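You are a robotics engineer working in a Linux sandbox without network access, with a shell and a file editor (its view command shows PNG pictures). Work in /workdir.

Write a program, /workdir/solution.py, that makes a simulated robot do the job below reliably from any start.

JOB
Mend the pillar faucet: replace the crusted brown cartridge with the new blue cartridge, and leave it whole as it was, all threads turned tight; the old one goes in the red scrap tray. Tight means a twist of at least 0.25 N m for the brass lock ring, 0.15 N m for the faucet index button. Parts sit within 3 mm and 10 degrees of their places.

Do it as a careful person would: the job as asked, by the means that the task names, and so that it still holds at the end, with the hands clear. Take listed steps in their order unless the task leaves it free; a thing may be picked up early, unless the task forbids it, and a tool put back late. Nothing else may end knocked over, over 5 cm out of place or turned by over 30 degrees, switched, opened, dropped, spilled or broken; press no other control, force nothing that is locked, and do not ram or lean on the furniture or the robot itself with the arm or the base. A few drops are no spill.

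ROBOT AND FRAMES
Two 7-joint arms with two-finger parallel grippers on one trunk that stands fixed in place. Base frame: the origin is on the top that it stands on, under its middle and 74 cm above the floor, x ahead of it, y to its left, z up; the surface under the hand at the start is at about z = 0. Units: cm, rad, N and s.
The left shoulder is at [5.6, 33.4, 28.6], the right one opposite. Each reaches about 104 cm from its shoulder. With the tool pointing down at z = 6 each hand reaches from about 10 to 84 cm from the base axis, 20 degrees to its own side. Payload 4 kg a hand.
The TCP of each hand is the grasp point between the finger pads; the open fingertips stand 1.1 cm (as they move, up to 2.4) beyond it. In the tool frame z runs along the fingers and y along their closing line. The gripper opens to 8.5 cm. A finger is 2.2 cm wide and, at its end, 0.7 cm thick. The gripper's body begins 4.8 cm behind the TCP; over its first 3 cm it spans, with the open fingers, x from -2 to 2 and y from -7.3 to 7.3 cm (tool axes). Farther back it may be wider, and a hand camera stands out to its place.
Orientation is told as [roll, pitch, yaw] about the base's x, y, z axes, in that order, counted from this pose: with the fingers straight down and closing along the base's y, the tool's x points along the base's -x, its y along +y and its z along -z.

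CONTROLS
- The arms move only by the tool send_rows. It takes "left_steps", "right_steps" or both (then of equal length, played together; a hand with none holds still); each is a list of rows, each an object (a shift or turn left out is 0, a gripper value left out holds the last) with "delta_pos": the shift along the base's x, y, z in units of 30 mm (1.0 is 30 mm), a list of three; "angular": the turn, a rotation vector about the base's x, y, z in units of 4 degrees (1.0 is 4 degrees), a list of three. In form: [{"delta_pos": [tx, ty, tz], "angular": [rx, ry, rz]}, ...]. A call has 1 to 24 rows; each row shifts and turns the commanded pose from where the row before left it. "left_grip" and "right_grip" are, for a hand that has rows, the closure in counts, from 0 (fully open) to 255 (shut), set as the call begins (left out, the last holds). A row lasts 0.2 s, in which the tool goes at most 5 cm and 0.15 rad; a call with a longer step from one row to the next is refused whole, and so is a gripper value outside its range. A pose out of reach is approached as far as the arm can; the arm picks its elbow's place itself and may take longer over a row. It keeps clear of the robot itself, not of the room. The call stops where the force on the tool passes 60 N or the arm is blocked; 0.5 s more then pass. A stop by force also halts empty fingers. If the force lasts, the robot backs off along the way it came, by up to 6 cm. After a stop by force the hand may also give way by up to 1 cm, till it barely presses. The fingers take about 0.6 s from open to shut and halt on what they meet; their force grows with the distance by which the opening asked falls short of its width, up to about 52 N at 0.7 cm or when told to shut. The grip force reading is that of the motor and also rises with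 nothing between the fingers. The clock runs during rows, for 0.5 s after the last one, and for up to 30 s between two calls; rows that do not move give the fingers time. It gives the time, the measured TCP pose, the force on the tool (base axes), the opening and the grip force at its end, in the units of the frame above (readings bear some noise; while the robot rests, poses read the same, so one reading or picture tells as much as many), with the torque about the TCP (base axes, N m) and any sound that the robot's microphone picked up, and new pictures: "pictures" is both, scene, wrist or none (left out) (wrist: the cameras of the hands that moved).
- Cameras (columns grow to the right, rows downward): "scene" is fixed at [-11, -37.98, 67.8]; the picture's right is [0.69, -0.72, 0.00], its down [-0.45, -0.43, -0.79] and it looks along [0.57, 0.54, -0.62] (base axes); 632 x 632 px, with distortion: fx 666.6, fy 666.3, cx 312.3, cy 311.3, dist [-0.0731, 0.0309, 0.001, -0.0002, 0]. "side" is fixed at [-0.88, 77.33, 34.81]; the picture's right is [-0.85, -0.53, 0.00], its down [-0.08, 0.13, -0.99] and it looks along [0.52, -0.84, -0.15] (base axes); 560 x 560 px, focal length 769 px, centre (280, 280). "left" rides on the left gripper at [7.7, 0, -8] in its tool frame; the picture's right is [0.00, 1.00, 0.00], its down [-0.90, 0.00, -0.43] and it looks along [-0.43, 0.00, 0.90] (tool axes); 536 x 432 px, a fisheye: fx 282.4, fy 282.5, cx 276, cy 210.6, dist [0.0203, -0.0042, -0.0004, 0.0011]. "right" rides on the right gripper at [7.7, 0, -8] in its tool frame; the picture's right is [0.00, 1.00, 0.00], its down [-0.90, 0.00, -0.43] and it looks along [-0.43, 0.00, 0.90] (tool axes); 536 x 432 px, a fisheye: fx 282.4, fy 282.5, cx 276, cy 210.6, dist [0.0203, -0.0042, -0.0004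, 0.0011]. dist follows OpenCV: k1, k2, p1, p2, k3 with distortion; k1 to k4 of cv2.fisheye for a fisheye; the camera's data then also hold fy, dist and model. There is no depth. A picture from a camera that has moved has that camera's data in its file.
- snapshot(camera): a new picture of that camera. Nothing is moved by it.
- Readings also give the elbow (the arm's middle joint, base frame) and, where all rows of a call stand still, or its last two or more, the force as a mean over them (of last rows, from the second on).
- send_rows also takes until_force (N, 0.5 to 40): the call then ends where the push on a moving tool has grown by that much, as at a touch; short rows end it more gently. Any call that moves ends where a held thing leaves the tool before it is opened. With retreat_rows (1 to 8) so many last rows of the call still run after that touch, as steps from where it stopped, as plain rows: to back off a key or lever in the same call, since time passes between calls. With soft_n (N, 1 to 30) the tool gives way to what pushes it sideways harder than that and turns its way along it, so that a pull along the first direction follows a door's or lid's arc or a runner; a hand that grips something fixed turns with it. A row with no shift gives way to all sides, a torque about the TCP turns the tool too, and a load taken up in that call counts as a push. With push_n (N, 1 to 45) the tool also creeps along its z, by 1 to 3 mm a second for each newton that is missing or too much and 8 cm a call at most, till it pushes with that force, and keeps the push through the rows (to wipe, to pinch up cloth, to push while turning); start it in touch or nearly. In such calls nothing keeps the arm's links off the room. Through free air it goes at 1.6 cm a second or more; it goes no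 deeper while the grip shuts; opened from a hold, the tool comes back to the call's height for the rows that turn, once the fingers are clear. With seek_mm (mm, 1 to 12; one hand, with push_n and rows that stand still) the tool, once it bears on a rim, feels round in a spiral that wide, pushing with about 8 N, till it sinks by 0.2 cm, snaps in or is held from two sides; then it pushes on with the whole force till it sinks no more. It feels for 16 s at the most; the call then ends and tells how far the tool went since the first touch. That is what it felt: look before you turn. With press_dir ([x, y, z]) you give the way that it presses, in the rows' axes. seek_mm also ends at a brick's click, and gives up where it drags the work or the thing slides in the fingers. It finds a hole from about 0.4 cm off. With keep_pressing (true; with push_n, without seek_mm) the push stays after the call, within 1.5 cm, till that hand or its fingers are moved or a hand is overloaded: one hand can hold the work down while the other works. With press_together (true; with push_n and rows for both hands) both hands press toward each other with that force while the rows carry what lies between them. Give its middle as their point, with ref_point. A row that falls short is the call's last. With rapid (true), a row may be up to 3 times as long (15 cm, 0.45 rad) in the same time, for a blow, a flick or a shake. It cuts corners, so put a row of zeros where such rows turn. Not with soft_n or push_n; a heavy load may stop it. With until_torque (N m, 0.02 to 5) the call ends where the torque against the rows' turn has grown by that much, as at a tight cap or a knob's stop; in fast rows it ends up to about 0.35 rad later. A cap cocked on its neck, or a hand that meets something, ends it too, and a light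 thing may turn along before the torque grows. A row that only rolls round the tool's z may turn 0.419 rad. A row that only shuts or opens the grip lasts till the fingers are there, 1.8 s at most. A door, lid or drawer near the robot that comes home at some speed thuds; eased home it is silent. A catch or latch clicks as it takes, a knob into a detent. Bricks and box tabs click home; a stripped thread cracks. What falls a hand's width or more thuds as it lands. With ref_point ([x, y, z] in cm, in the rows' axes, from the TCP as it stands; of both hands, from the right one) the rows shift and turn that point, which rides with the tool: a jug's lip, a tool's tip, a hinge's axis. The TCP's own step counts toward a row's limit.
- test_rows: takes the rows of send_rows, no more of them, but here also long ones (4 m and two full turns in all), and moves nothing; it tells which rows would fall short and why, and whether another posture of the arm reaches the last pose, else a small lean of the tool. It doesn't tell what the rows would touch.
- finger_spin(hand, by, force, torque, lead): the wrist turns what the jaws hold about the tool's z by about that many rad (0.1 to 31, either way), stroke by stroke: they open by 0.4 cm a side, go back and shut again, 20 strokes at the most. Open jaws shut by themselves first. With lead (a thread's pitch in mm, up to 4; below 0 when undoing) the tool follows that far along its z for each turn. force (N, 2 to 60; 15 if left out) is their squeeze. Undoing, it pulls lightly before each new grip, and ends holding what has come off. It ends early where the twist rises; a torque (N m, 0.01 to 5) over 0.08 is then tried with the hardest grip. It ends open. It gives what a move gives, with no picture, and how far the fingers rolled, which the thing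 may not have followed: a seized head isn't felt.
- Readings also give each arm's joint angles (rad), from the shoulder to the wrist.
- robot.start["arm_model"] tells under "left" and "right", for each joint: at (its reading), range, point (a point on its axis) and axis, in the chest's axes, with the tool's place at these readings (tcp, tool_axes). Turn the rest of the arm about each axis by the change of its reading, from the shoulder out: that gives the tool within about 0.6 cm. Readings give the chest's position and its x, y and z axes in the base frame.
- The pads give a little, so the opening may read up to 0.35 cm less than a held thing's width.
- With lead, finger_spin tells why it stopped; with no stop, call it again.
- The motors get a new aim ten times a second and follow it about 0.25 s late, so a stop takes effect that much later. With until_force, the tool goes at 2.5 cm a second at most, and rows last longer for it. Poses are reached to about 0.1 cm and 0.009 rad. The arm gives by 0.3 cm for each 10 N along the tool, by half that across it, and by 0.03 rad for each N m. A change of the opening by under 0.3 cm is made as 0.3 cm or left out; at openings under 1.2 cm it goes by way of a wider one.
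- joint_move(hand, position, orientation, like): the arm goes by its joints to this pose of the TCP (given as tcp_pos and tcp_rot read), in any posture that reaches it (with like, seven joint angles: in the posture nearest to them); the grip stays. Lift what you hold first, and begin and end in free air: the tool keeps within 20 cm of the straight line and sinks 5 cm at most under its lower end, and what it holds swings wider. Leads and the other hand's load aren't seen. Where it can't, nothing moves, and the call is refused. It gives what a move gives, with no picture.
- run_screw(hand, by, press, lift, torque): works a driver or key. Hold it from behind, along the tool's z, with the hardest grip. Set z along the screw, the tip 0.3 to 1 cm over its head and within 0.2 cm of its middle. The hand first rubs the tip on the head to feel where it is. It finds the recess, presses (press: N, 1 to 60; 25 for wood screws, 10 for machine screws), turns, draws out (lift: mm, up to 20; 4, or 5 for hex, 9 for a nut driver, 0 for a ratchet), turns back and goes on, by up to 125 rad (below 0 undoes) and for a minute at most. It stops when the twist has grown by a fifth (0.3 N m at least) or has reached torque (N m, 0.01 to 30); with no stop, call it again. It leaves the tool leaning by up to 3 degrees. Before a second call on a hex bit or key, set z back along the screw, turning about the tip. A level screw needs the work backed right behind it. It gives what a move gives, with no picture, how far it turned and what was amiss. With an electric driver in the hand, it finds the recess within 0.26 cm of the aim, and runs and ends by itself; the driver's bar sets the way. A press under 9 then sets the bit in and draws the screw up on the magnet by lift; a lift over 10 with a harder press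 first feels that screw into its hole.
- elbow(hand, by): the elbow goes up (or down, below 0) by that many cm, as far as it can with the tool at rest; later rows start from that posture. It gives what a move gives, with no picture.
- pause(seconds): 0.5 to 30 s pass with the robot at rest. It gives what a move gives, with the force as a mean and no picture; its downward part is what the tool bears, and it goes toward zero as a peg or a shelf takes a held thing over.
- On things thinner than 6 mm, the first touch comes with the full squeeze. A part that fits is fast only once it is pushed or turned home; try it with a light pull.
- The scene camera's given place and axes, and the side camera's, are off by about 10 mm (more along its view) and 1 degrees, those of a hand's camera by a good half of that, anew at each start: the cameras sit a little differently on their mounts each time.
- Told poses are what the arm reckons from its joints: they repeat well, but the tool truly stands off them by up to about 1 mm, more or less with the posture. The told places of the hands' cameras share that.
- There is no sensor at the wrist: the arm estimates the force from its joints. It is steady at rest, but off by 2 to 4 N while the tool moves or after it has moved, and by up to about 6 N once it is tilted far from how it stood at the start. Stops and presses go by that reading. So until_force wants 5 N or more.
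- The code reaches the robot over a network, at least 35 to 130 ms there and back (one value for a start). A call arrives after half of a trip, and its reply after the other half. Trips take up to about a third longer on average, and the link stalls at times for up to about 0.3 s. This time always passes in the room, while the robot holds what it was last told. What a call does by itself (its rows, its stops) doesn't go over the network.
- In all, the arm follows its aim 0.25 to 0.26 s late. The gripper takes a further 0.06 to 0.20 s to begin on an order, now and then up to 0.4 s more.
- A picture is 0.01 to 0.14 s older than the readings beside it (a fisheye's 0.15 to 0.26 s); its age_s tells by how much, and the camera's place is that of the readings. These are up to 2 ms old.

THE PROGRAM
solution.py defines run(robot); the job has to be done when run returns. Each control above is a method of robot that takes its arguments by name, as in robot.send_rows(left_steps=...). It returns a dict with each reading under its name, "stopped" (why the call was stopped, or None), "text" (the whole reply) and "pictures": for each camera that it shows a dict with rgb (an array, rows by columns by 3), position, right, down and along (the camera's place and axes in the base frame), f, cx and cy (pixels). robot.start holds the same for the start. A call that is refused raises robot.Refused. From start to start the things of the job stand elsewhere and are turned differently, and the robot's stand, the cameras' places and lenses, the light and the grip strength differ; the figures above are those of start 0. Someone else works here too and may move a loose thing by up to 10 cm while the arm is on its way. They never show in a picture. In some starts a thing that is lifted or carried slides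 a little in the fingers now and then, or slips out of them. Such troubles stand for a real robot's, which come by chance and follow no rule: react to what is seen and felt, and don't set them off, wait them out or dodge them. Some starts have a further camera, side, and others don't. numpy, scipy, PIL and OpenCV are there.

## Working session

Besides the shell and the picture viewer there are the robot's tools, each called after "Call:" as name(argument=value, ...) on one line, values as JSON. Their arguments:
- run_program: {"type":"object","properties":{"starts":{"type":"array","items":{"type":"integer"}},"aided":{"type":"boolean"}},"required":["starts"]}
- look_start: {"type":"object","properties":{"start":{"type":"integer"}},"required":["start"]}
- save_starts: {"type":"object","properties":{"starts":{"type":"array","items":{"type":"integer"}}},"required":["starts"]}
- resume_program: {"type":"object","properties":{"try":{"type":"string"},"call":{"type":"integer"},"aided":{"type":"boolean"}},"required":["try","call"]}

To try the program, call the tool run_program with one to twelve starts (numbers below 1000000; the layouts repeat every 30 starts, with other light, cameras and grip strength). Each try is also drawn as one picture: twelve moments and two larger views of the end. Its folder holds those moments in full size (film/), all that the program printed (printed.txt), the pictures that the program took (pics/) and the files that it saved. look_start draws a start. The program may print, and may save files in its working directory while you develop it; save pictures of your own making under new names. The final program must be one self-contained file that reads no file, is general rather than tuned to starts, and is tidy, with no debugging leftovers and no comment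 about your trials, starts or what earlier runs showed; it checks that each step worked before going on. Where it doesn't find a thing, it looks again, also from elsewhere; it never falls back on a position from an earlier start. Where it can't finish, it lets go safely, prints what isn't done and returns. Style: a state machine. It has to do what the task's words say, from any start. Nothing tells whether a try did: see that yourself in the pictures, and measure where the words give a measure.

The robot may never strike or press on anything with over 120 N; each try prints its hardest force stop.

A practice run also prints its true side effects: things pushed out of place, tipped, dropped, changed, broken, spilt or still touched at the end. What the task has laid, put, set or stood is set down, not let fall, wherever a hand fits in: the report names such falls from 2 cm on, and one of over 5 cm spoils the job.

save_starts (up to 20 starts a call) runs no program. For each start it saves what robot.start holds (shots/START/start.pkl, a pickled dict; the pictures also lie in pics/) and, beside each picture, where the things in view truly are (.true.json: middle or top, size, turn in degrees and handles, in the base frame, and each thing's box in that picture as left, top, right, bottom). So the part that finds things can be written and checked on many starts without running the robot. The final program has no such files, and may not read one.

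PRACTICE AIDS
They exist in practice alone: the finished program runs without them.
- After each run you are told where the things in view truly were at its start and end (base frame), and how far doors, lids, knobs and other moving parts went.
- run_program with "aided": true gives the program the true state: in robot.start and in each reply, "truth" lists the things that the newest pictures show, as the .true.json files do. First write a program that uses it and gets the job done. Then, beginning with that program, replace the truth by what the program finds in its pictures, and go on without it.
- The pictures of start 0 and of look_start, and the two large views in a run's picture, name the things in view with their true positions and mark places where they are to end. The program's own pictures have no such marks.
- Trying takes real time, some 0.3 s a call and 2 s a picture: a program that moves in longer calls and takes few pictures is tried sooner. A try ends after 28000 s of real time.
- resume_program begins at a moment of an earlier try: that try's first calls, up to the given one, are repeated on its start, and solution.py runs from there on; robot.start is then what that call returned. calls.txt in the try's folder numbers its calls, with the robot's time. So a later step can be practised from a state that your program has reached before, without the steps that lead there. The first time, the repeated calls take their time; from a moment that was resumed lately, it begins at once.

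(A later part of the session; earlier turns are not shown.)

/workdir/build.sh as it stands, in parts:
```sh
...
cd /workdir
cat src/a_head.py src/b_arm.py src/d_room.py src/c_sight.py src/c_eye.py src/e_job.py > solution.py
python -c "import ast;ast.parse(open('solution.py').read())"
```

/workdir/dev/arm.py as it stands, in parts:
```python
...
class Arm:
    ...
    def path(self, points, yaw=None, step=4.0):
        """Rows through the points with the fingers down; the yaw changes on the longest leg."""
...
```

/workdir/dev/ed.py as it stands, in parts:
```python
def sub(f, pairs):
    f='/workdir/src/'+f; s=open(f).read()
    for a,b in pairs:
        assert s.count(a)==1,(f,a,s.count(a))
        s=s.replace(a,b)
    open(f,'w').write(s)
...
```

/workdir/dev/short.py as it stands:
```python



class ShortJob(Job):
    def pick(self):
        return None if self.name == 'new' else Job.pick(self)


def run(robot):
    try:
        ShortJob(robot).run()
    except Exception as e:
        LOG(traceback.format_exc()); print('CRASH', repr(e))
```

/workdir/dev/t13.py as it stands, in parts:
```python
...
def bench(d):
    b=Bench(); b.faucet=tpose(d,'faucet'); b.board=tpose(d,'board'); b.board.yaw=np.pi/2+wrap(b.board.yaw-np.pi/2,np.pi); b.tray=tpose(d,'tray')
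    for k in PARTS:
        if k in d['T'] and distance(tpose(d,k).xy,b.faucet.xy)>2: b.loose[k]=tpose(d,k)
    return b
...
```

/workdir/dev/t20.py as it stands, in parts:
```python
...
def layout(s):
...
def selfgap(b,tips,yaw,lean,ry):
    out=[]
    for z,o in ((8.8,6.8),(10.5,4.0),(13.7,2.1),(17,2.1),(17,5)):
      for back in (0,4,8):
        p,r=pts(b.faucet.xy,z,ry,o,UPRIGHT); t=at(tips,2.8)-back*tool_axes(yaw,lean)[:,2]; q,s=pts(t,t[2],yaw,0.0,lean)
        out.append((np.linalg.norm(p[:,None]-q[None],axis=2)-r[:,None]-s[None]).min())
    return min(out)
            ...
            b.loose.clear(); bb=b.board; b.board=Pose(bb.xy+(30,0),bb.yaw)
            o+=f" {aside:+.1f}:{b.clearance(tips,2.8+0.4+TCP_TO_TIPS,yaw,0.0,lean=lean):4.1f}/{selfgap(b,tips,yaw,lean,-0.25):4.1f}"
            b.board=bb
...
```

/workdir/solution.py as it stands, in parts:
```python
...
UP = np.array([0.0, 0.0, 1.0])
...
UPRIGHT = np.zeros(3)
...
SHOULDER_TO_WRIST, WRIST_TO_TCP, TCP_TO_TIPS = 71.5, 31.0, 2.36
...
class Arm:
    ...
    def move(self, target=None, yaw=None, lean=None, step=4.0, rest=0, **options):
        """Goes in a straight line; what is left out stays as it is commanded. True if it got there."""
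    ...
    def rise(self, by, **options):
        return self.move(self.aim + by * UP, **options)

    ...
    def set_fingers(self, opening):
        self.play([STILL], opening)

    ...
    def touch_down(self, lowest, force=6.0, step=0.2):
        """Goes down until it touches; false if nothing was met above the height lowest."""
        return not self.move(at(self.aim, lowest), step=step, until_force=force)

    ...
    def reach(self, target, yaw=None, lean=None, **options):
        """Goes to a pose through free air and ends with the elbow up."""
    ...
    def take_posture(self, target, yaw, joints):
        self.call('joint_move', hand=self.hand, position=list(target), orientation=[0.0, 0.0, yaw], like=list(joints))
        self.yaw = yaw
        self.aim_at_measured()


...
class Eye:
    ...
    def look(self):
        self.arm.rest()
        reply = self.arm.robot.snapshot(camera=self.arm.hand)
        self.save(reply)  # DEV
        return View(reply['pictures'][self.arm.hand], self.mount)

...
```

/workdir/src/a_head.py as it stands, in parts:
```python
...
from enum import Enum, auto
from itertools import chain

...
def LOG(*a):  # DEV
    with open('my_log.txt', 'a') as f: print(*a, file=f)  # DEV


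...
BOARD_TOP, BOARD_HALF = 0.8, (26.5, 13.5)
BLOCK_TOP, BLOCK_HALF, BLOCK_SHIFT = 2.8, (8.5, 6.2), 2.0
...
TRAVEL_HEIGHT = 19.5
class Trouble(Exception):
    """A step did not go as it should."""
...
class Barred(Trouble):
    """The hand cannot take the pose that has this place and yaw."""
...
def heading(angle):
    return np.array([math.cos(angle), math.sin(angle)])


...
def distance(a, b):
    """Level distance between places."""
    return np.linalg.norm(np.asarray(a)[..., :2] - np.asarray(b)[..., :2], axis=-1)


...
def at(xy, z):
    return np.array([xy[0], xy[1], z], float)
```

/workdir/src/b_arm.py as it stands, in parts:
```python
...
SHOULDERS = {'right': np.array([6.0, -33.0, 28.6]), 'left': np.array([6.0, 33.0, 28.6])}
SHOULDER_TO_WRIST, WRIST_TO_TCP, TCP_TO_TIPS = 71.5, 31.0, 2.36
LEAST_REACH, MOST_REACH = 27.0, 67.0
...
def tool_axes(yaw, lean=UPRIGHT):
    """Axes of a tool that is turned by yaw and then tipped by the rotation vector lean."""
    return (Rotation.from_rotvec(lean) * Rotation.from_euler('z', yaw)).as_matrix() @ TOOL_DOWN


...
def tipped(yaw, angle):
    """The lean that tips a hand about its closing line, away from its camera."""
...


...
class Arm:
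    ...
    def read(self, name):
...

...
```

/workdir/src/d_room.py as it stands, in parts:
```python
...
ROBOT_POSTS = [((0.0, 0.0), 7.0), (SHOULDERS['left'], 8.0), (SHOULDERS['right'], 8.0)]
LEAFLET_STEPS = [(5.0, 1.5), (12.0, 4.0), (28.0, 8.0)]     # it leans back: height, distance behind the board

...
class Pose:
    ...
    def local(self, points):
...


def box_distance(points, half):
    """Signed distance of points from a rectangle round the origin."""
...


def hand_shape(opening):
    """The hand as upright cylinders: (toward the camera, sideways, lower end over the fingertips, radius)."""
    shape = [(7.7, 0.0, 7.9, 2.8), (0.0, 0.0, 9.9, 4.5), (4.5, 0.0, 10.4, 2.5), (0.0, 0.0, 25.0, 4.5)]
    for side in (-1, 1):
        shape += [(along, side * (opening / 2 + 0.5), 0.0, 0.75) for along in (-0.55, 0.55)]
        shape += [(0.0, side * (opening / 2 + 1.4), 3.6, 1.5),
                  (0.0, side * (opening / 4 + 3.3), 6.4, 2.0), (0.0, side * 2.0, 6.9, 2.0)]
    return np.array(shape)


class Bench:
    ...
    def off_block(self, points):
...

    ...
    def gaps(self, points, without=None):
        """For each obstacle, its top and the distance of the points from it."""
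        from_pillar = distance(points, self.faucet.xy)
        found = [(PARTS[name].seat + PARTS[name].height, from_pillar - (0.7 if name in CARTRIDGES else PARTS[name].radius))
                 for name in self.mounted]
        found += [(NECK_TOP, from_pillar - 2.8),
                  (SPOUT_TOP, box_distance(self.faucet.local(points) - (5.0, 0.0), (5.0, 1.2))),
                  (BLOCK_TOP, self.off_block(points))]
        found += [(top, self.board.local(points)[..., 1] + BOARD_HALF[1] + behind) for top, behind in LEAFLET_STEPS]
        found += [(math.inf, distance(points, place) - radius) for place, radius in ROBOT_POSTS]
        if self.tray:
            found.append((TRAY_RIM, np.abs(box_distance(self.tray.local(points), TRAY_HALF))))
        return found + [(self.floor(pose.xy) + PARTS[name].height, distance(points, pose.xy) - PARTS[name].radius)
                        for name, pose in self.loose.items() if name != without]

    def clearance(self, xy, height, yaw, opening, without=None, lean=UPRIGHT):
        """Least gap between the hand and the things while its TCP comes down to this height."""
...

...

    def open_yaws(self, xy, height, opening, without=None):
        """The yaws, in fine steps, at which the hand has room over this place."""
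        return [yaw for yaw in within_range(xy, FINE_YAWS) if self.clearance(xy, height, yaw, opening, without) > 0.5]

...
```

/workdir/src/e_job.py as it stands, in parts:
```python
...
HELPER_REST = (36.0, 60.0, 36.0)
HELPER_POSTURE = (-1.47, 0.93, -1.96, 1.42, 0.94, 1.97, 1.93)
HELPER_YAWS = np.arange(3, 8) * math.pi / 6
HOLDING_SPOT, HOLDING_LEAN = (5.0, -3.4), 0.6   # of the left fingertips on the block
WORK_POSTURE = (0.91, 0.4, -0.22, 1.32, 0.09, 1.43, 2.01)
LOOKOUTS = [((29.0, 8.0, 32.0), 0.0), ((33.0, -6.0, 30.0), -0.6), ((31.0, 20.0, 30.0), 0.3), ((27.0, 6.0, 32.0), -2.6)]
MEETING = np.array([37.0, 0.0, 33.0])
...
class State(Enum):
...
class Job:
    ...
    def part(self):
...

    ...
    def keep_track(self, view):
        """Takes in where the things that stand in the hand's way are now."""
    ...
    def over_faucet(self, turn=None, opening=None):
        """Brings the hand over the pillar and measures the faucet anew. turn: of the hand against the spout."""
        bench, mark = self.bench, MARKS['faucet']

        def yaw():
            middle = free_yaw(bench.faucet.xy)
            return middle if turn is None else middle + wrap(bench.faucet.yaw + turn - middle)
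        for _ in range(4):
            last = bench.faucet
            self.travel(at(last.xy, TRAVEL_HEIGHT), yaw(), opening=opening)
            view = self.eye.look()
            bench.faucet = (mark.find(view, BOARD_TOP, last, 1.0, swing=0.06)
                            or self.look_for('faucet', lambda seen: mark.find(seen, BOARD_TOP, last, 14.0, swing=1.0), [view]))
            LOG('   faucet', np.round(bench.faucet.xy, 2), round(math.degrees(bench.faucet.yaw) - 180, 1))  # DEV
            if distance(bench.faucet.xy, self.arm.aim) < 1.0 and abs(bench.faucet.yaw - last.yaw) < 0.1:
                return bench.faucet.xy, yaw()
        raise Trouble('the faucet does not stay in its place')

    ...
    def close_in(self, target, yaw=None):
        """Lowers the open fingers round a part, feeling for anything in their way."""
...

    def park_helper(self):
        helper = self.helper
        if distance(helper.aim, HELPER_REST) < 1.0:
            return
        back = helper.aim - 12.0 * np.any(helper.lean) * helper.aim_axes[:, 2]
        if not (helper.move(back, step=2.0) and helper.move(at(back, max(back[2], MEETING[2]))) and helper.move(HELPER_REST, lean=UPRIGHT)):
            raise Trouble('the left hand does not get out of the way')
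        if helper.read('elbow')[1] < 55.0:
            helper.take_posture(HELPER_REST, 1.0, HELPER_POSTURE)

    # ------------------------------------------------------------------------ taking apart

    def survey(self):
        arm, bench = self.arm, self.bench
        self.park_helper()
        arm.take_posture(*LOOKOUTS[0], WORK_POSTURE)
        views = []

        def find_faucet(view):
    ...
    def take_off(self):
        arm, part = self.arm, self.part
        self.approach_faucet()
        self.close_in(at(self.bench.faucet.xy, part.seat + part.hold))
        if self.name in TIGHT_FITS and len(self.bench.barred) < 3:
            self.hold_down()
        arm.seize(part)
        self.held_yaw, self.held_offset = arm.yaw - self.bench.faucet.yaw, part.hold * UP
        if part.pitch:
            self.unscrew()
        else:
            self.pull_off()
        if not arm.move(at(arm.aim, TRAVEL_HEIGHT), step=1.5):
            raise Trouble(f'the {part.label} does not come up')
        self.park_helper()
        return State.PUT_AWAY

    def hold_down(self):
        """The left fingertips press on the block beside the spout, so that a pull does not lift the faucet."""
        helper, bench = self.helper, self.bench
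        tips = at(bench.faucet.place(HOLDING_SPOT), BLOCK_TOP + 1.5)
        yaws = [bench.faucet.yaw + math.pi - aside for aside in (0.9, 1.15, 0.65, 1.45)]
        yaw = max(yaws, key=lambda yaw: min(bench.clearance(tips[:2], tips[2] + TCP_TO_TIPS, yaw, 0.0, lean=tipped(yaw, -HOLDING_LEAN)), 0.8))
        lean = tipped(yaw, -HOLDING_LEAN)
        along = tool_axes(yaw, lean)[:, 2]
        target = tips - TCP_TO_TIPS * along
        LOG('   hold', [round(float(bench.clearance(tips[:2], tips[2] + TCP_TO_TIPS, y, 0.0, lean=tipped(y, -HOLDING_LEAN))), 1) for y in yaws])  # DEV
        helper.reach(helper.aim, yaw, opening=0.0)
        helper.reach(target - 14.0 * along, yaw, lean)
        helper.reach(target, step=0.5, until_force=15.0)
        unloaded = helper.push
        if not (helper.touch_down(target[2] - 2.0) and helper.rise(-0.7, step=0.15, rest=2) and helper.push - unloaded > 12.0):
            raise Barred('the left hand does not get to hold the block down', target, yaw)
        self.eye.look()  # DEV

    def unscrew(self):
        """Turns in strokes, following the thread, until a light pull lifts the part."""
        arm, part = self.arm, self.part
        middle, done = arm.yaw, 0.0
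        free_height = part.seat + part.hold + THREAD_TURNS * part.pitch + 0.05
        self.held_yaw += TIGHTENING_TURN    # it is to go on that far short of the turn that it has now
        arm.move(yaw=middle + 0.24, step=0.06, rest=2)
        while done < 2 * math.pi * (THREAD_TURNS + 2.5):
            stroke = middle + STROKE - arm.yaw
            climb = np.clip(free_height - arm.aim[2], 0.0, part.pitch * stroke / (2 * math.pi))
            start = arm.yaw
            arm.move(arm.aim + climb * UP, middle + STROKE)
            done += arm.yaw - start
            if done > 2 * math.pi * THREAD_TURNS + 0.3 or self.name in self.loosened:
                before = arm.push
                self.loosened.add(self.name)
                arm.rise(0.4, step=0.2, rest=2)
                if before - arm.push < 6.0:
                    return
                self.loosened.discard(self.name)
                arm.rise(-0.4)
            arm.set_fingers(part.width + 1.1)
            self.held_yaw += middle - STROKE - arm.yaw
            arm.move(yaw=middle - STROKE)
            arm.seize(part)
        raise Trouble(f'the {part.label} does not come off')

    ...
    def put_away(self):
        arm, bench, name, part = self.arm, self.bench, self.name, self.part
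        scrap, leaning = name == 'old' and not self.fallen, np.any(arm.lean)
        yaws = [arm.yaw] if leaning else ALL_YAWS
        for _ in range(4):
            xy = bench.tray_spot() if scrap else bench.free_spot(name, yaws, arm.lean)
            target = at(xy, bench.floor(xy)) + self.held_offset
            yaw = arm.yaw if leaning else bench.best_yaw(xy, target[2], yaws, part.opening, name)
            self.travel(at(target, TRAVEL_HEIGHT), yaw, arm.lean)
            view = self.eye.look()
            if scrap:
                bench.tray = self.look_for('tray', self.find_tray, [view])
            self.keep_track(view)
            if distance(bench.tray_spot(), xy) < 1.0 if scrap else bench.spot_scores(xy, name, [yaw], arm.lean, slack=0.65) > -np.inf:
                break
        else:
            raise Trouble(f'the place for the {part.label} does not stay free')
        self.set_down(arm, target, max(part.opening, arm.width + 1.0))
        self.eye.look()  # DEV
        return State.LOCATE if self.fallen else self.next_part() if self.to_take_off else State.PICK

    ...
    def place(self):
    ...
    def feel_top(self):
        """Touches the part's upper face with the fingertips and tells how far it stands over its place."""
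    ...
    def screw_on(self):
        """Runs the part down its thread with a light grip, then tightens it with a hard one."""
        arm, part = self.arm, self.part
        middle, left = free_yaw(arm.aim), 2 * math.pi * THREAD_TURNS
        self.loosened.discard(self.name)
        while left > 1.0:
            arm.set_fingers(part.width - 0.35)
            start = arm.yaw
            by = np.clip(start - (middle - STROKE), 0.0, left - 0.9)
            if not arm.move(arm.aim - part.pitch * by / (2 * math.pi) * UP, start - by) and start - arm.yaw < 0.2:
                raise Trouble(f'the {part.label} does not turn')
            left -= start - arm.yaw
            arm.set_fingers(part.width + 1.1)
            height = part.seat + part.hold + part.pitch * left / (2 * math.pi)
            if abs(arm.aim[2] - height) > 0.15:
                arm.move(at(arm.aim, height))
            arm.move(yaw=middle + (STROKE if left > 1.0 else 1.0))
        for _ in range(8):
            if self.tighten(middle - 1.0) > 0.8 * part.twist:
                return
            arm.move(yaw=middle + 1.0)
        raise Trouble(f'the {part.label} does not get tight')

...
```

```bash
cd /workdir && sed -i 's/2.8+0.4+TCP/2.8+0.7+TCP/' dev/t20.py && python dev/t20.py
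```

```text
5 3.4 0.35  -0.9: 0.7/-0.5 -0.6: 0.2/ 0.6 -0.3:-0.3/ 0.9 +0.0:-0.7/-1.2 +0.3:-0.3/-0.7 +0.6: 0.2/-0.3 +0.9: 0.7/ 0.0 +1.2: 0.8/ 0.2 +1.5: 0.9/ 0.3
5 3.4 0.45  -0.9: 0.8/ 0.6 -0.6: 0.4/ 1.6 -0.3:-0.2/ 2.0 +0.0:-0.7/-0.0 +0.3:-0.2/ 0.5 +0.6: 0.4/ 0.9 +0.9: 0.8/ 1.3 +1.2: 0.8/ 1.5 +1.5: 0.9/ 1.6
5 3.4 0.6  -0.9: 0.8/ 2.1 -0.6: 0.7/ 3.2 -0.3:-0.0/ 3.5 +0.0:-0.7/ 1.7 +0.3:-0.0/ 2.3 +0.6: 0.7/ 2.8 +0.9: 0.8/ 3.1 +1.2: 0.8/ 3.3 +1.5: 1.0/ 3.1
6 4.0 0.35  -0.9: 1.3/ 0.5 -0.6: 0.8/ 1.4 -0.3: 0.3/ 2.0 +0.0:-0.1/-0.1 +0.3: 0.3/ 0.4 +0.6: 0.8/ 0.8 +0.9: 1.3/ 1.0 +1.2: 1.4/ 1.1 +1.5: 1.5/ 1.0
6 4.0 0.45  -0.9: 1.4/ 1.5 -0.6: 1.0/ 2.4 -0.3: 0.4/ 3.1 +0.0:-0.1/ 1.0 +0.3: 0.4/ 1.6 +0.6: 1.0/ 2.0 +0.9: 1.4/ 2.3 +1.2: 1.4/ 2.3 +1.5: 1.5/ 2.2
6 4.0 0.6  -0.9: 1.4/ 3.0 -0.6: 1.3/ 4.1 -0.3: 0.6/ 4.5 +0.0:-0.1/ 2.8 +0.3: 0.6/ 3.4 +0.6: 1.3/ 3.8 +0.9: 1.4/ 4.1 +1.2: 1.4/ 4.1 +1.5: 1.6/ 3.7
5 4.4 0.35  -0.9: 1.7/-0.4 -0.6: 1.2/ 0.5 -0.3: 0.7/ 1.1 +0.0: 0.3/-0.7 +0.3: 0.7/-0.0 +0.6: 1.2/ 0.5 +0.9: 1.7/ 0.9 +1.2: 1.8/ 1.2 +1.5: 1.9/ 1.3
5 4.4 0.45  -0.9: 1.8/ 0.7 -0.6: 1.4/ 1.5 -0.3: 0.8/ 2.3 +0.0: 0.3/ 0.4 +0.3: 0.8/ 1.1 +0.6: 1.4/ 1.7 +0.9: 1.8/ 2.1 +1.2: 1.8/ 2.4 +1.5: 1.9/ 2.5
5 4.4 0.6  -0.9: 1.8/ 2.3 -0.6: 1.7/ 3.2 -0.3: 1.0/ 4.0 +0.0: 0.3/ 2.1 +0.3: 1.0/ 2.8 +0.6: 1.7/ 3.5 +0.9: 1.8/ 3.9 +1.2: 1.8/ 4.2 +1.5: 2.0/ 4.0
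```

```bash
cd /workdir && cat > dev/t21.py <<'E'
from t20 import *
rng=np.random.default_rng(0)
def options(b,Ls,back=7.0):
    out=[]
    for L in Ls:
      for aside in (0.3,0.55,0.8,1.05,1.3,-0.3,-0.55):
        tips=at(b.faucet.place((6.0,-math.copysign(4.2,aside))),BLOCK_TOP+1.0); yaw=b.faucet.yaw+math.pi-aside; lean=tipped(yaw,-L); al=tool_axes(yaw,lean)[:,2]
        c=min(b.clearance(t[:2],t[2]+TCP_TO_TIPS,yaw,0.0,lean=lean) for t in (tips,tips-back*al))
        w=min(np.linalg.norm(tips-(k+33.4)*al-SHOULDERS['left']) for k in (0,back))-LEAST_REACH
        out.append((min(c,w,1.0)-0.1*abs(aside-0.55)-0.2*abs(L-0.5),c,w,aside,L))
    return max(out)
for Ls in ((0.5,),(0.42,0.55)):
  print(Ls,' | '.join('%d: c%.1f w%.0f a%.2f L%.2f'%(s,*options(layout(s),Ls)[1:]) for s in range(30)))
  bad=[]
  for s in range(30):
    for k in range(20):
        b=layout(s)
        while True:
            p=b.loose['new'].xy+rng.uniform(3,10)*heading(rng.uniform(0,7))
            if b.off_block(p)>2.5 and box_distance(b.board.local(p),BOARD_HALF)<0: break
        b.loose['new']=Pose(p); o=options(b,Ls); bad.append(min(o[1],o[2]))
  print('moved new',np.percentile(bad,[0,1,3,10]).round(1))
  bad=[]
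  for s in range(30):
    for k in range(20):
        b=layout(s); f=b.faucet
        for _ in range(100):
            b.faucet=Pose(f.xy+rng.uniform(3,8)*heading(rng.uniform(0,7)),f.yaw+rng.uniform(-.3,.3))
            if b.off_block(b.loose['new'].xy)>2.5 and b.off_block(b.tray.xy)>5.5 and abs(b.board.local(b.faucet.xy)[1])<7: break
        o=options(b,Ls); bad.append(min(o[1],o[2]))
  print('moved faucet',np.percentile(bad,[0,1,3,10]).round(1))
E
python dev/t21.py
```

```text
(0.5,) 0: c0.4 w17 a0.30 L0.50 | 1: c1.2 w8 a0.55 L0.50 | 2: c1.2 w11 a0.55 L0.50 | 3: c0.7 w0 a-0.30 L0.50 | 4: c1.2 w6 a0.55 L0.50 | 5: c1.2 w5 a0.55 L0.50 | 6: c0.7 w8 a0.30 L0.50 | 7: c1.2 w8 a0.55 L0.50 | 8: c0.7 w-3 a-0.30 L0.50 | 9: c1.2 w9 a0.55 L0.50 | 10: c0.7 w9 a0.30 L0.50 | 11: c0.7 w9 a0.30 L0.50 | 12: c1.2 w11 a0.55 L0.50 | 13: c1.6 w5 a0.80 L0.50 | 14: c1.2 w20 a0.55 L0.50 | 15: c1.2 w9 a0.55 L0.50 | 16: c1.2 w10 a0.55 L0.50 | 17: c1.2 w14 a0.55 L0.50 | 18: c1.2 w9 a0.55 L0.50 | 19: c1.2 w3 a0.55 L0.50 | 20: c1.6 w4 a0.80 L0.50 | 21: c0.1 w11 a0.30 L0.50 | 22: c1.2 w12 a0.55 L0.50 | 23: c1.2 w13 a0.55 L0.50 | 24: c0.7 w12 a0.30 L0.50 | 25: c1.2 w9 a0.55 L0.50 | 26: c1.2 w8 a0.55 L0.50 | 27: c1.2 w10 a0.55 L0.50 | 28: c0.7 w13 a0.30 L0.50 | 29: c1.1 w16 a0.55 L0.50
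moved new [-2.6 -2.6 -2.6  0.4]
moved faucet [-3.1 -2.6 -2.  -0.1]
(0.42, 0.55) 0: c0.6 w16 a0.30 L0.42 | 1: c1.3 w9 a0.55 L0.55 | 2: c1.3 w11 a0.55 L0.55 | 3: c0.7 w0 a-0.30 L0.55 | 4: c1.3 w6 a0.55 L0.55 | 5: c1.3 w5 a0.55 L0.55 | 6: c1.1 w11 a0.55 L0.42 | 7: c1.3 w9 a0.55 L0.55 | 8: c-1.6 w13 a0.30 L0.42 | 9: c1.3 w10 a0.55 L0.55 | 10: c1.1 w12 a0.55 L0.42 | 11: c1.1 w11 a0.55 L0.42 | 12: c1.3 w11 a0.55 L0.55 | 13: c1.1 w1 a0.55 L0.42 | 14: c1.2 w20 a0.55 L0.55 | 15: c1.1 w9 a0.55 L0.42 | 16: c1.3 w10 a0.55 L0.55 | 17: c1.3 w14 a0.55 L0.55 | 18: c1.3 w9 a0.55 L0.55 | 19: c1.3 w4 a0.55 L0.55 | 20: c1.6 w5 a0.80 L0.55 | 21: c0.6 w10 a0.30 L0.42 | 22: c1.1 w11 a0.55 L0.42 | 23: c1.3 w13 a0.55 L0.55 | 24: c1.1 w15 a0.55 L0.42 | 25: c1.3 w9 a0.55 L0.55 | 26: c1.3 w9 a0.55 L0.55 | 27: c1.3 w10 a0.55 L0.55 | 28: c1.1 w16 a0.55 L0.42 | 29: c1.1 w15 a0.55 L0.42
moved new [-1.6 -1.6 -1.6  0.6]
moved faucet [-2.  -1.2 -0.5  0.6]
```

```bash
cd /workdir && python - <<'E'
import re
s=open('dev/t21.py').read()
a=s.index('def options'); b=s.index('for Ls in ((')
s=s[:a]+'''def options(b,Ls,back=7.0):
    out=[]
    for L in Ls:
     for side in (-1,1):
      for aside in np.arange(-0.45,1.3,0.15):
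        yaw=b.faucet.yaw+math.pi-aside
        tips=at(b.faucet.place((6.5,side*4.5))+heading(yaw),BLOCK_TOP+1.0);  lean=tipped(yaw,-L); al=tool_axes(yaw,lean)[:,2]
        c=min(b.clearance(t[:2],t[2]+TCP_TO_TIPS,yaw,0.0,lean=lean) for t in (tips,tips-back*al))
        w=min(np.linalg.norm(tips-(k+33.4)*al-SHOULDERS['left']) for k in (0,back))-LEAST_REACH
        out.append((min(c,w,1.0)-0.1*abs(aside-0.5)-0.2*abs(L-0.5),c,w,aside,side,L))
    o=max(out); yaw=b.faucet.yaw+math.pi-o[3]
    return o[:5]+(selfgap(b,b.faucet.place((6.5,o[4]*4.5))+heading(yaw),yaw,tipped(yaw,-o[5]),-0.25),)
'''+s[b:].replace("((0.5,),(0.42,0.55))","((0.47,),)").replace("a%.2f L%.2f","a%.2f s%d g%.1f").replace("range(20)","range(8)")
open('dev/t21.py','w').write(s)
E
python dev/t21.py
```

```text
(0.47,) 0: c0.6 w17 a0.30 s-1 g1.8 | 1: c1.0 w8 a0.60 s-1 g2.0 | 2: c1.0 w11 a0.60 s-1 g1.7 | 3: c0.5 w15 a0.15 s-1 g2.6 | 4: c1.0 w7 a0.60 s-1 g1.6 | 5: c1.0 w6 a0.60 s-1 g1.5 | 6: c0.8 w10 a0.45 s-1 g1.9 | 7: c1.0 w9 a0.60 s-1 g1.8 | 8: c0.4 w1 a-0.00 s1 g1.2 | 9: c1.0 w10 a0.60 s-1 g1.6 | 10: c0.8 w11 a0.45 s-1 g1.5 | 11: c0.8 w10 a0.45 s-1 g1.9 | 12: c1.0 w12 a0.60 s-1 g1.7 | 13: c1.0 w2 a0.60 s-1 g1.7 | 14: c1.0 w21 a0.60 s-1 g1.9 | 15: c1.0 w10 a0.60 s-1 g2.4 | 16: c1.0 w10 a0.60 s-1 g2.0 | 17: c1.0 w15 a0.60 s-1 g1.7 | 18: c1.0 w9 a0.60 s-1 g1.6 | 19: c1.0 w4 a0.60 s-1 g1.9 | 20: c1.0 w1 a0.60 s-1 g1.5 | 21: c0.6 w10 a0.30 s-1 g2.6 | 22: c1.0 w12 a0.60 s-1 g2.3 | 23: c1.0 w13 a0.60 s-1 g1.9 | 24: c0.8 w14 a0.45 s-1 g2.3 | 25: c1.0 w9 a0.60 s-1 g1.6 | 26: c1.0 w9 a0.60 s-1 g1.8 | 27: c1.0 w10 a0.60 s-1 g2.2 | 28: c0.8 w15 a0.45 s-1 g1.8 | 29: c1.0 w16 a0.60 s-1 g1.9
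moved new [0.4 0.4 0.4 0.6]
moved faucet [0.3 0.4 0.5 0.5]
```

```bash
cd /workdir && python - <<'E'
import sys; sys.path.insert(0,'dev')
from ed import *
sub('src/d_room.py',[
("LEAFLET_STEPS = [(5.0, 1.5), (12.0, 4.0), (28.0, 8.0)]     # it leans back: height, distance behind the board",
 "BACKDROP = [(5.0, 1.5), (12.0, 4.0), (math.inf, 8.0)]   # the leaning leaflet and the rail over it: height, distance behind the board\n"
 "HOLDING_SPOT, HOLDING_LEAN, HOLDING_WAY = (6.5, 4.5), 0.47, 7.0     # of the left fingertips on the block"),
("(0.0, 0.0, 25.0, 4.5)]","(0.0, 0.0, 33.0, 5.0)]"),
("in LEAFLET_STEPS]","in BACKDROP]"),
("    def open_yaws(self,",
'''    def holding_pose(self):
        """Place of the left fingertips on the block, on either side of the spout, and yaw and lean of that hand."""
        options = []
        for side, aside in product((-1, 1), np.arange(-0.45, 1.3, 0.15)):
            yaw = self.faucet.yaw + math.pi - aside
            lean = tipped(yaw, -HOLDING_LEAN)
            along = tool_axes(yaw, lean)[:, 2]
            tips = at(self.faucet.place(np.multiply(HOLDING_SPOT, (1, side))) + heading(yaw), BLOCK_TOP + 1.0)
            room = min(min(self.clearance(place[:2], place[2] + TCP_TO_TIPS, yaw, 0.0, lean=lean),
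                           (np.linalg.norm(place - (TCP_TO_TIPS + WRIST_TO_TCP) * along - SHOULDERS['left']) - LEAST_REACH) / 3)
                       for place in (tips, tips - HOLDING_WAY * along))
            options.append((min(room, 1.0) - 0.1 * abs(aside - 0.5), tips, yaw, lean))
        return max(options, key=lambda option: option[0])[1:]

    def open_yaws(self,'''),
])
sub('src/a_head.py',[("from itertools import chain","from itertools import chain, product")])
s=open('src/e_job.py').read()
a=s.index('    def park_helper'); b=s.index('    # ------------------------------------------------------------------------ taking apart')
s=s[:a]+'''    def park_helper(self):
        helper = self.helper
        if distance(helper.aim, HELPER_REST) < 1.0:
            return
        if np.any(helper.lean):
            helper.move(helper.aim - (HOLDING_WAY + 2.0) * helper.aim_axes[:, 2], step=1.0)
        else:
            helper.move(at(helper.aim, max(helper.aim[2], MEETING[2])))
        if not helper.move(HELPER_REST, lean=UPRIGHT, step=3.0):
            raise Trouble('the left hand does not get out of the way')
        if helper.read('elbow')[1] < 55.0:
            helper.take_posture(HELPER_REST, 1.0, HELPER_POSTURE)

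'''+s[b:]
a=s.index('    def hold_down'); b=s.index('    def unscrew')
s=s[:a]+'''    def hold_down(self):
        """The left fingertips press on the block beside the spout, so that a pull does not lift the faucet."""
        helper = self.helper
        tips, yaw, lean = self.bench.holding_pose()
        along = tool_axes(yaw, lean)[:, 2]
        target = tips - TCP_TO_TIPS * along + 0.5 * UP
        LOG('   hold', np.round(self.bench.faucet.local(tips[:2]), 1), round(self.bench.faucet.yaw + math.pi - yaw, 2))  # DEV
        helper.reach(helper.aim, yaw, opening=0.0)
        helper.reach(target - HOLDING_WAY * along, yaw, lean, step=3.0)
        helper.reach(target, step=0.5, until_force=15.0)
        unloaded = helper.push
        if not (helper.touch_down(target[2] - 2.0) and helper.rise(-0.8, step=0.15, rest=2) and helper.push - unloaded > 12.0):
            raise Barred('the left hand does not get to hold the block down', target, yaw)
        self.eye.look()  # DEV

'''+s[b:]
open('src/e_job.py','w').write(s)
sub('src/e_job.py',[
("HOLDING_SPOT, HOLDING_LEAN = (5.0, -3.4), 0.6   # of the left fingertips on the block\n",""),
("""        self.close_in(at(self.bench.faucet.xy, part.seat + part.hold))
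        if self.name in TIGHT""","""        height = part.seat + part.hold
        if self.name == 'old' and State.RECOVER in self.history:    # it may be part of the way out
            height += max(self.feel_top(), 0.0)
            arm.move(at(arm.aim, TRAVEL_HEIGHT))
            arm.set_fingers(part.opening)
        self.close_in(at(self.bench.faucet.xy, height))
        if self.name in TIGHT"""),
("""< 0.1:
                return bench.faucet.xy, yaw()""","""< 0.1:
                self.keep_track(view)
                return bench.faucet.xy, yaw()"""),
])
E
sed -i "s/^LEAFLET_STEPS.*//" dev/t20.py; ./build.sh && cat dev/short.py >> solution.py && python - <<'E'
import sys; sys.path.insert(0,'dev')
import t20, env, numpy as np, time
env.hand_shape=t20._hs
t=time.time()
for s in (0,3,8,13,20,24):
    b=t20.layout(s); tips,yaw,lean=b.holding_pose(); print(s,b.faucet.local(tips[:2]).round(1),round(b.faucet.yaw+np.pi-yaw,2),round(yaw,2))
print(time.time()-t)
E
```

```text
Traceback (most recent call last):
  File "<stdin>", line 3, in <module>
  File "/workdir/dev/ed.py", line 2, in sub
    f='/workdir/src/'+f; s=open(f).read()
                           ~~~~^^^
FileNotFoundError: [Errno 2] No such file or directory: '/workdir/src/src/d_room.py'
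Traceback (most recent call last):
  File "<stdin>", line 6, in <module>
AttributeError: 'Bench' object has no attribute 'holding_pose'
```

```bash
cd /workdir && python - <<'E'
import sys; sys.path.insert(0,'dev')
from ed import *
sub('d_room.py',[
("LEAFLET_STEPS = [(5.0, 1.5), (12.0, 4.0), (28.0, 8.0)]     # it leans back: height, distance behind the board",
 "BACKDROP = [(5.0, 1.5), (12.0, 4.0), (math.inf, 8.0)]   # the leaning leaflet and the rail over it: height, distance behind the board\n"
 "HOLDING_SPOT, HOLDING_LEAN, HOLDING_WAY = (6.5, 4.5), 0.47, 7.0     # of the left fingertips on the block"),
("(0.0, 0.0, 25.0, 4.5)]","(0.0, 0.0, 33.0, 5.0)]"),
("in LEAFLET_STEPS]","in BACKDROP]"),
("    def open_yaws(self,",
'''    def holding_pose(self):
        """Place of the left fingertips on the block, on either side of the spout, and yaw and lean of that hand."""
        options = []
        for side, aside in product((-1, 1), np.arange(-0.45, 1.3, 0.15)):
            yaw = self.faucet.yaw + math.pi - aside
            lean = tipped(yaw, -HOLDING_LEAN)
            along = tool_axes(yaw, lean)[:, 2]
            tips = at(self.faucet.place(np.multiply(HOLDING_SPOT, (1, side))) + heading(yaw), BLOCK_TOP + 1.0)
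            room = min(min(self.clearance(place[:2], place[2] + TCP_TO_TIPS, yaw, 0.0, lean=lean),
                           (np.linalg.norm(place - (TCP_TO_TIPS + WRIST_TO_TCP) * along - SHOULDERS['left']) - LEAST_REACH) / 3)
                       for place in (tips, tips - HOLDING_WAY * along))
            options.append((min(room, 1.0) - 0.1 * abs(aside - 0.5), tips, yaw, lean))
        return max(options, key=lambda option: option[0])[1:]

    def open_yaws(self,'''),
])
sub('a_head.py',[("from itertools import chain","from itertools import chain, product")])
s=open('src/e_job.py').read()
a=s.index('    def park_helper'); b=s.index('    # ------------------------------------------------------------------------ taking apart')
s=s[:a]+'''    def park_helper(self):
        helper = self.helper
        if distance(helper.aim, HELPER_REST) < 1.0:
            return
        if np.any(helper.lean):
            helper.move(helper.aim - (HOLDING_WAY + 2.0) * helper.aim_axes[:, 2], step=1.0)
        else:
            helper.move(at(helper.aim, max(helper.aim[2], MEETING[2])))
        if not helper.move(HELPER_REST, lean=UPRIGHT, step=3.0):
            raise Trouble('the left hand does not get out of the way')
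        if helper.read('elbow')[1] < 55.0:
            helper.take_posture(HELPER_REST, 1.0, HELPER_POSTURE)

'''+s[b:]
a=s.index('    def hold_down'); b=s.index('    def unscrew')
s=s[:a]+'''    def hold_down(self):
        """The left fingertips press on the block beside the spout, so that a pull does not lift the faucet."""
        helper = self.helper
        tips, yaw, lean = self.bench.holding_pose()
        along = tool_axes(yaw, lean)[:, 2]
        target = tips - TCP_TO_TIPS * along + 0.5 * UP
        LOG('   hold', np.round(self.bench.faucet.local(tips[:2]), 1), round(self.bench.faucet.yaw + math.pi - yaw, 2))  # DEV
        helper.reach(helper.aim, yaw, opening=0.0)
        helper.reach(target - HOLDING_WAY * along, yaw, lean, step=3.0)
        helper.reach(target, step=0.5, until_force=15.0)
        unloaded = helper.push
        if not (helper.touch_down(target[2] - 2.0) and helper.rise(-0.8, step=0.15, rest=2) and helper.push - unloaded > 12.0):
            raise Barred('the left hand does not get to hold the block down', target, yaw)
        self.eye.look()  # DEV

'''+s[b:]
open('src/e_job.py','w').write(s)
sub('e_job.py',[
("HOLDING_SPOT, HOLDING_LEAN = (5.0, -3.4), 0.6   # of the left fingertips on the block\n",""),
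("""        self.close_in(at(self.bench.faucet.xy, part.seat + part.hold))
        if self.name in TIGHT""","""        height = part.seat + part.hold
        if self.name == 'old' and State.RECOVER in self.history:    # it may be part of the way out
            height += max(self.feel_top(), 0.0)
            arm.move(at(arm.aim, TRAVEL_HEIGHT))
            arm.set_fingers(part.opening)
        self.close_in(at(self.bench.faucet.xy, height))
        if self.name in TIGHT"""),
("""< 0.1:
                return bench.faucet.xy, yaw()""","""< 0.1:
                self.keep_track(view)
                return bench.faucet.xy, yaw()"""),
])
E
./build.sh && cat dev/short.py >> solution.py && python - <<'E'
import sys; sys.path.insert(0,'dev')
import t20, env, numpy as np, time
env.hand_shape=t20._hs
t=time.time()
for s in (0,3,8,13,20,24):
    b=t20.layout(s); tips,yaw,lean=b.holding_pose(); print(s,b.faucet.local(tips[:2]).round(1),round(b.faucet.yaw+np.pi-yaw,2),round(yaw,2))
print(time.time()-t)
E
grep -n "faucet.yaw" src/e_job.py | head -20; python - <<'E'
import re
print([l for l in open('/workdir/runs/034_start73/my_log.txt') if 'calibrated' in l])
E
```

```text
0 [ 5.5 -4.2] 0.3 4.31
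3 [ 5.5 -4.4] 0.15 4.13
8 [ 5.5 -4.5] 0.0 4.35
13 [ 5.8 -3.8] 0.75 4.08
20 [ 5.8 -3.8] 0.75 4.35
24 [ 5.6 -4.1] 0.45 4.07
0.06988167762756348
161:            return middle if turn is None else middle + wrap(bench.faucet.yaw + turn - middle)
168:            LOG('   faucet', np.round(bench.faucet.xy, 2), round(math.degrees(bench.faucet.yaw) - 180, 1))  # DEV
169:            if distance(bench.faucet.xy, self.arm.aim) < 1.0 and abs(bench.faucet.yaw - last.yaw) < 0.1:
176:        spout = self.bench.faucet.yaw
247:        self.held_yaw, self.held_offset = arm.yaw - self.bench.faucet.yaw, part.hold * UP
263:        LOG('   hold', np.round(self.bench.faucet.local(tips[:2]), 1), round(self.bench.faucet.yaw + math.pi - yaw, 2))  # DEV
346:        angles = [angle for angle in GRIP_ANGLES.get(name, ALL_YAWS) if within_range(bench.faucet.xy, [bench.faucet.yaw + angle])]
['   calibrated [-3.0200e-01 -3.3700e-01 -7.2100e-01  1.0000e-03  1.0000e-03 -9.0000e-03\n']
```

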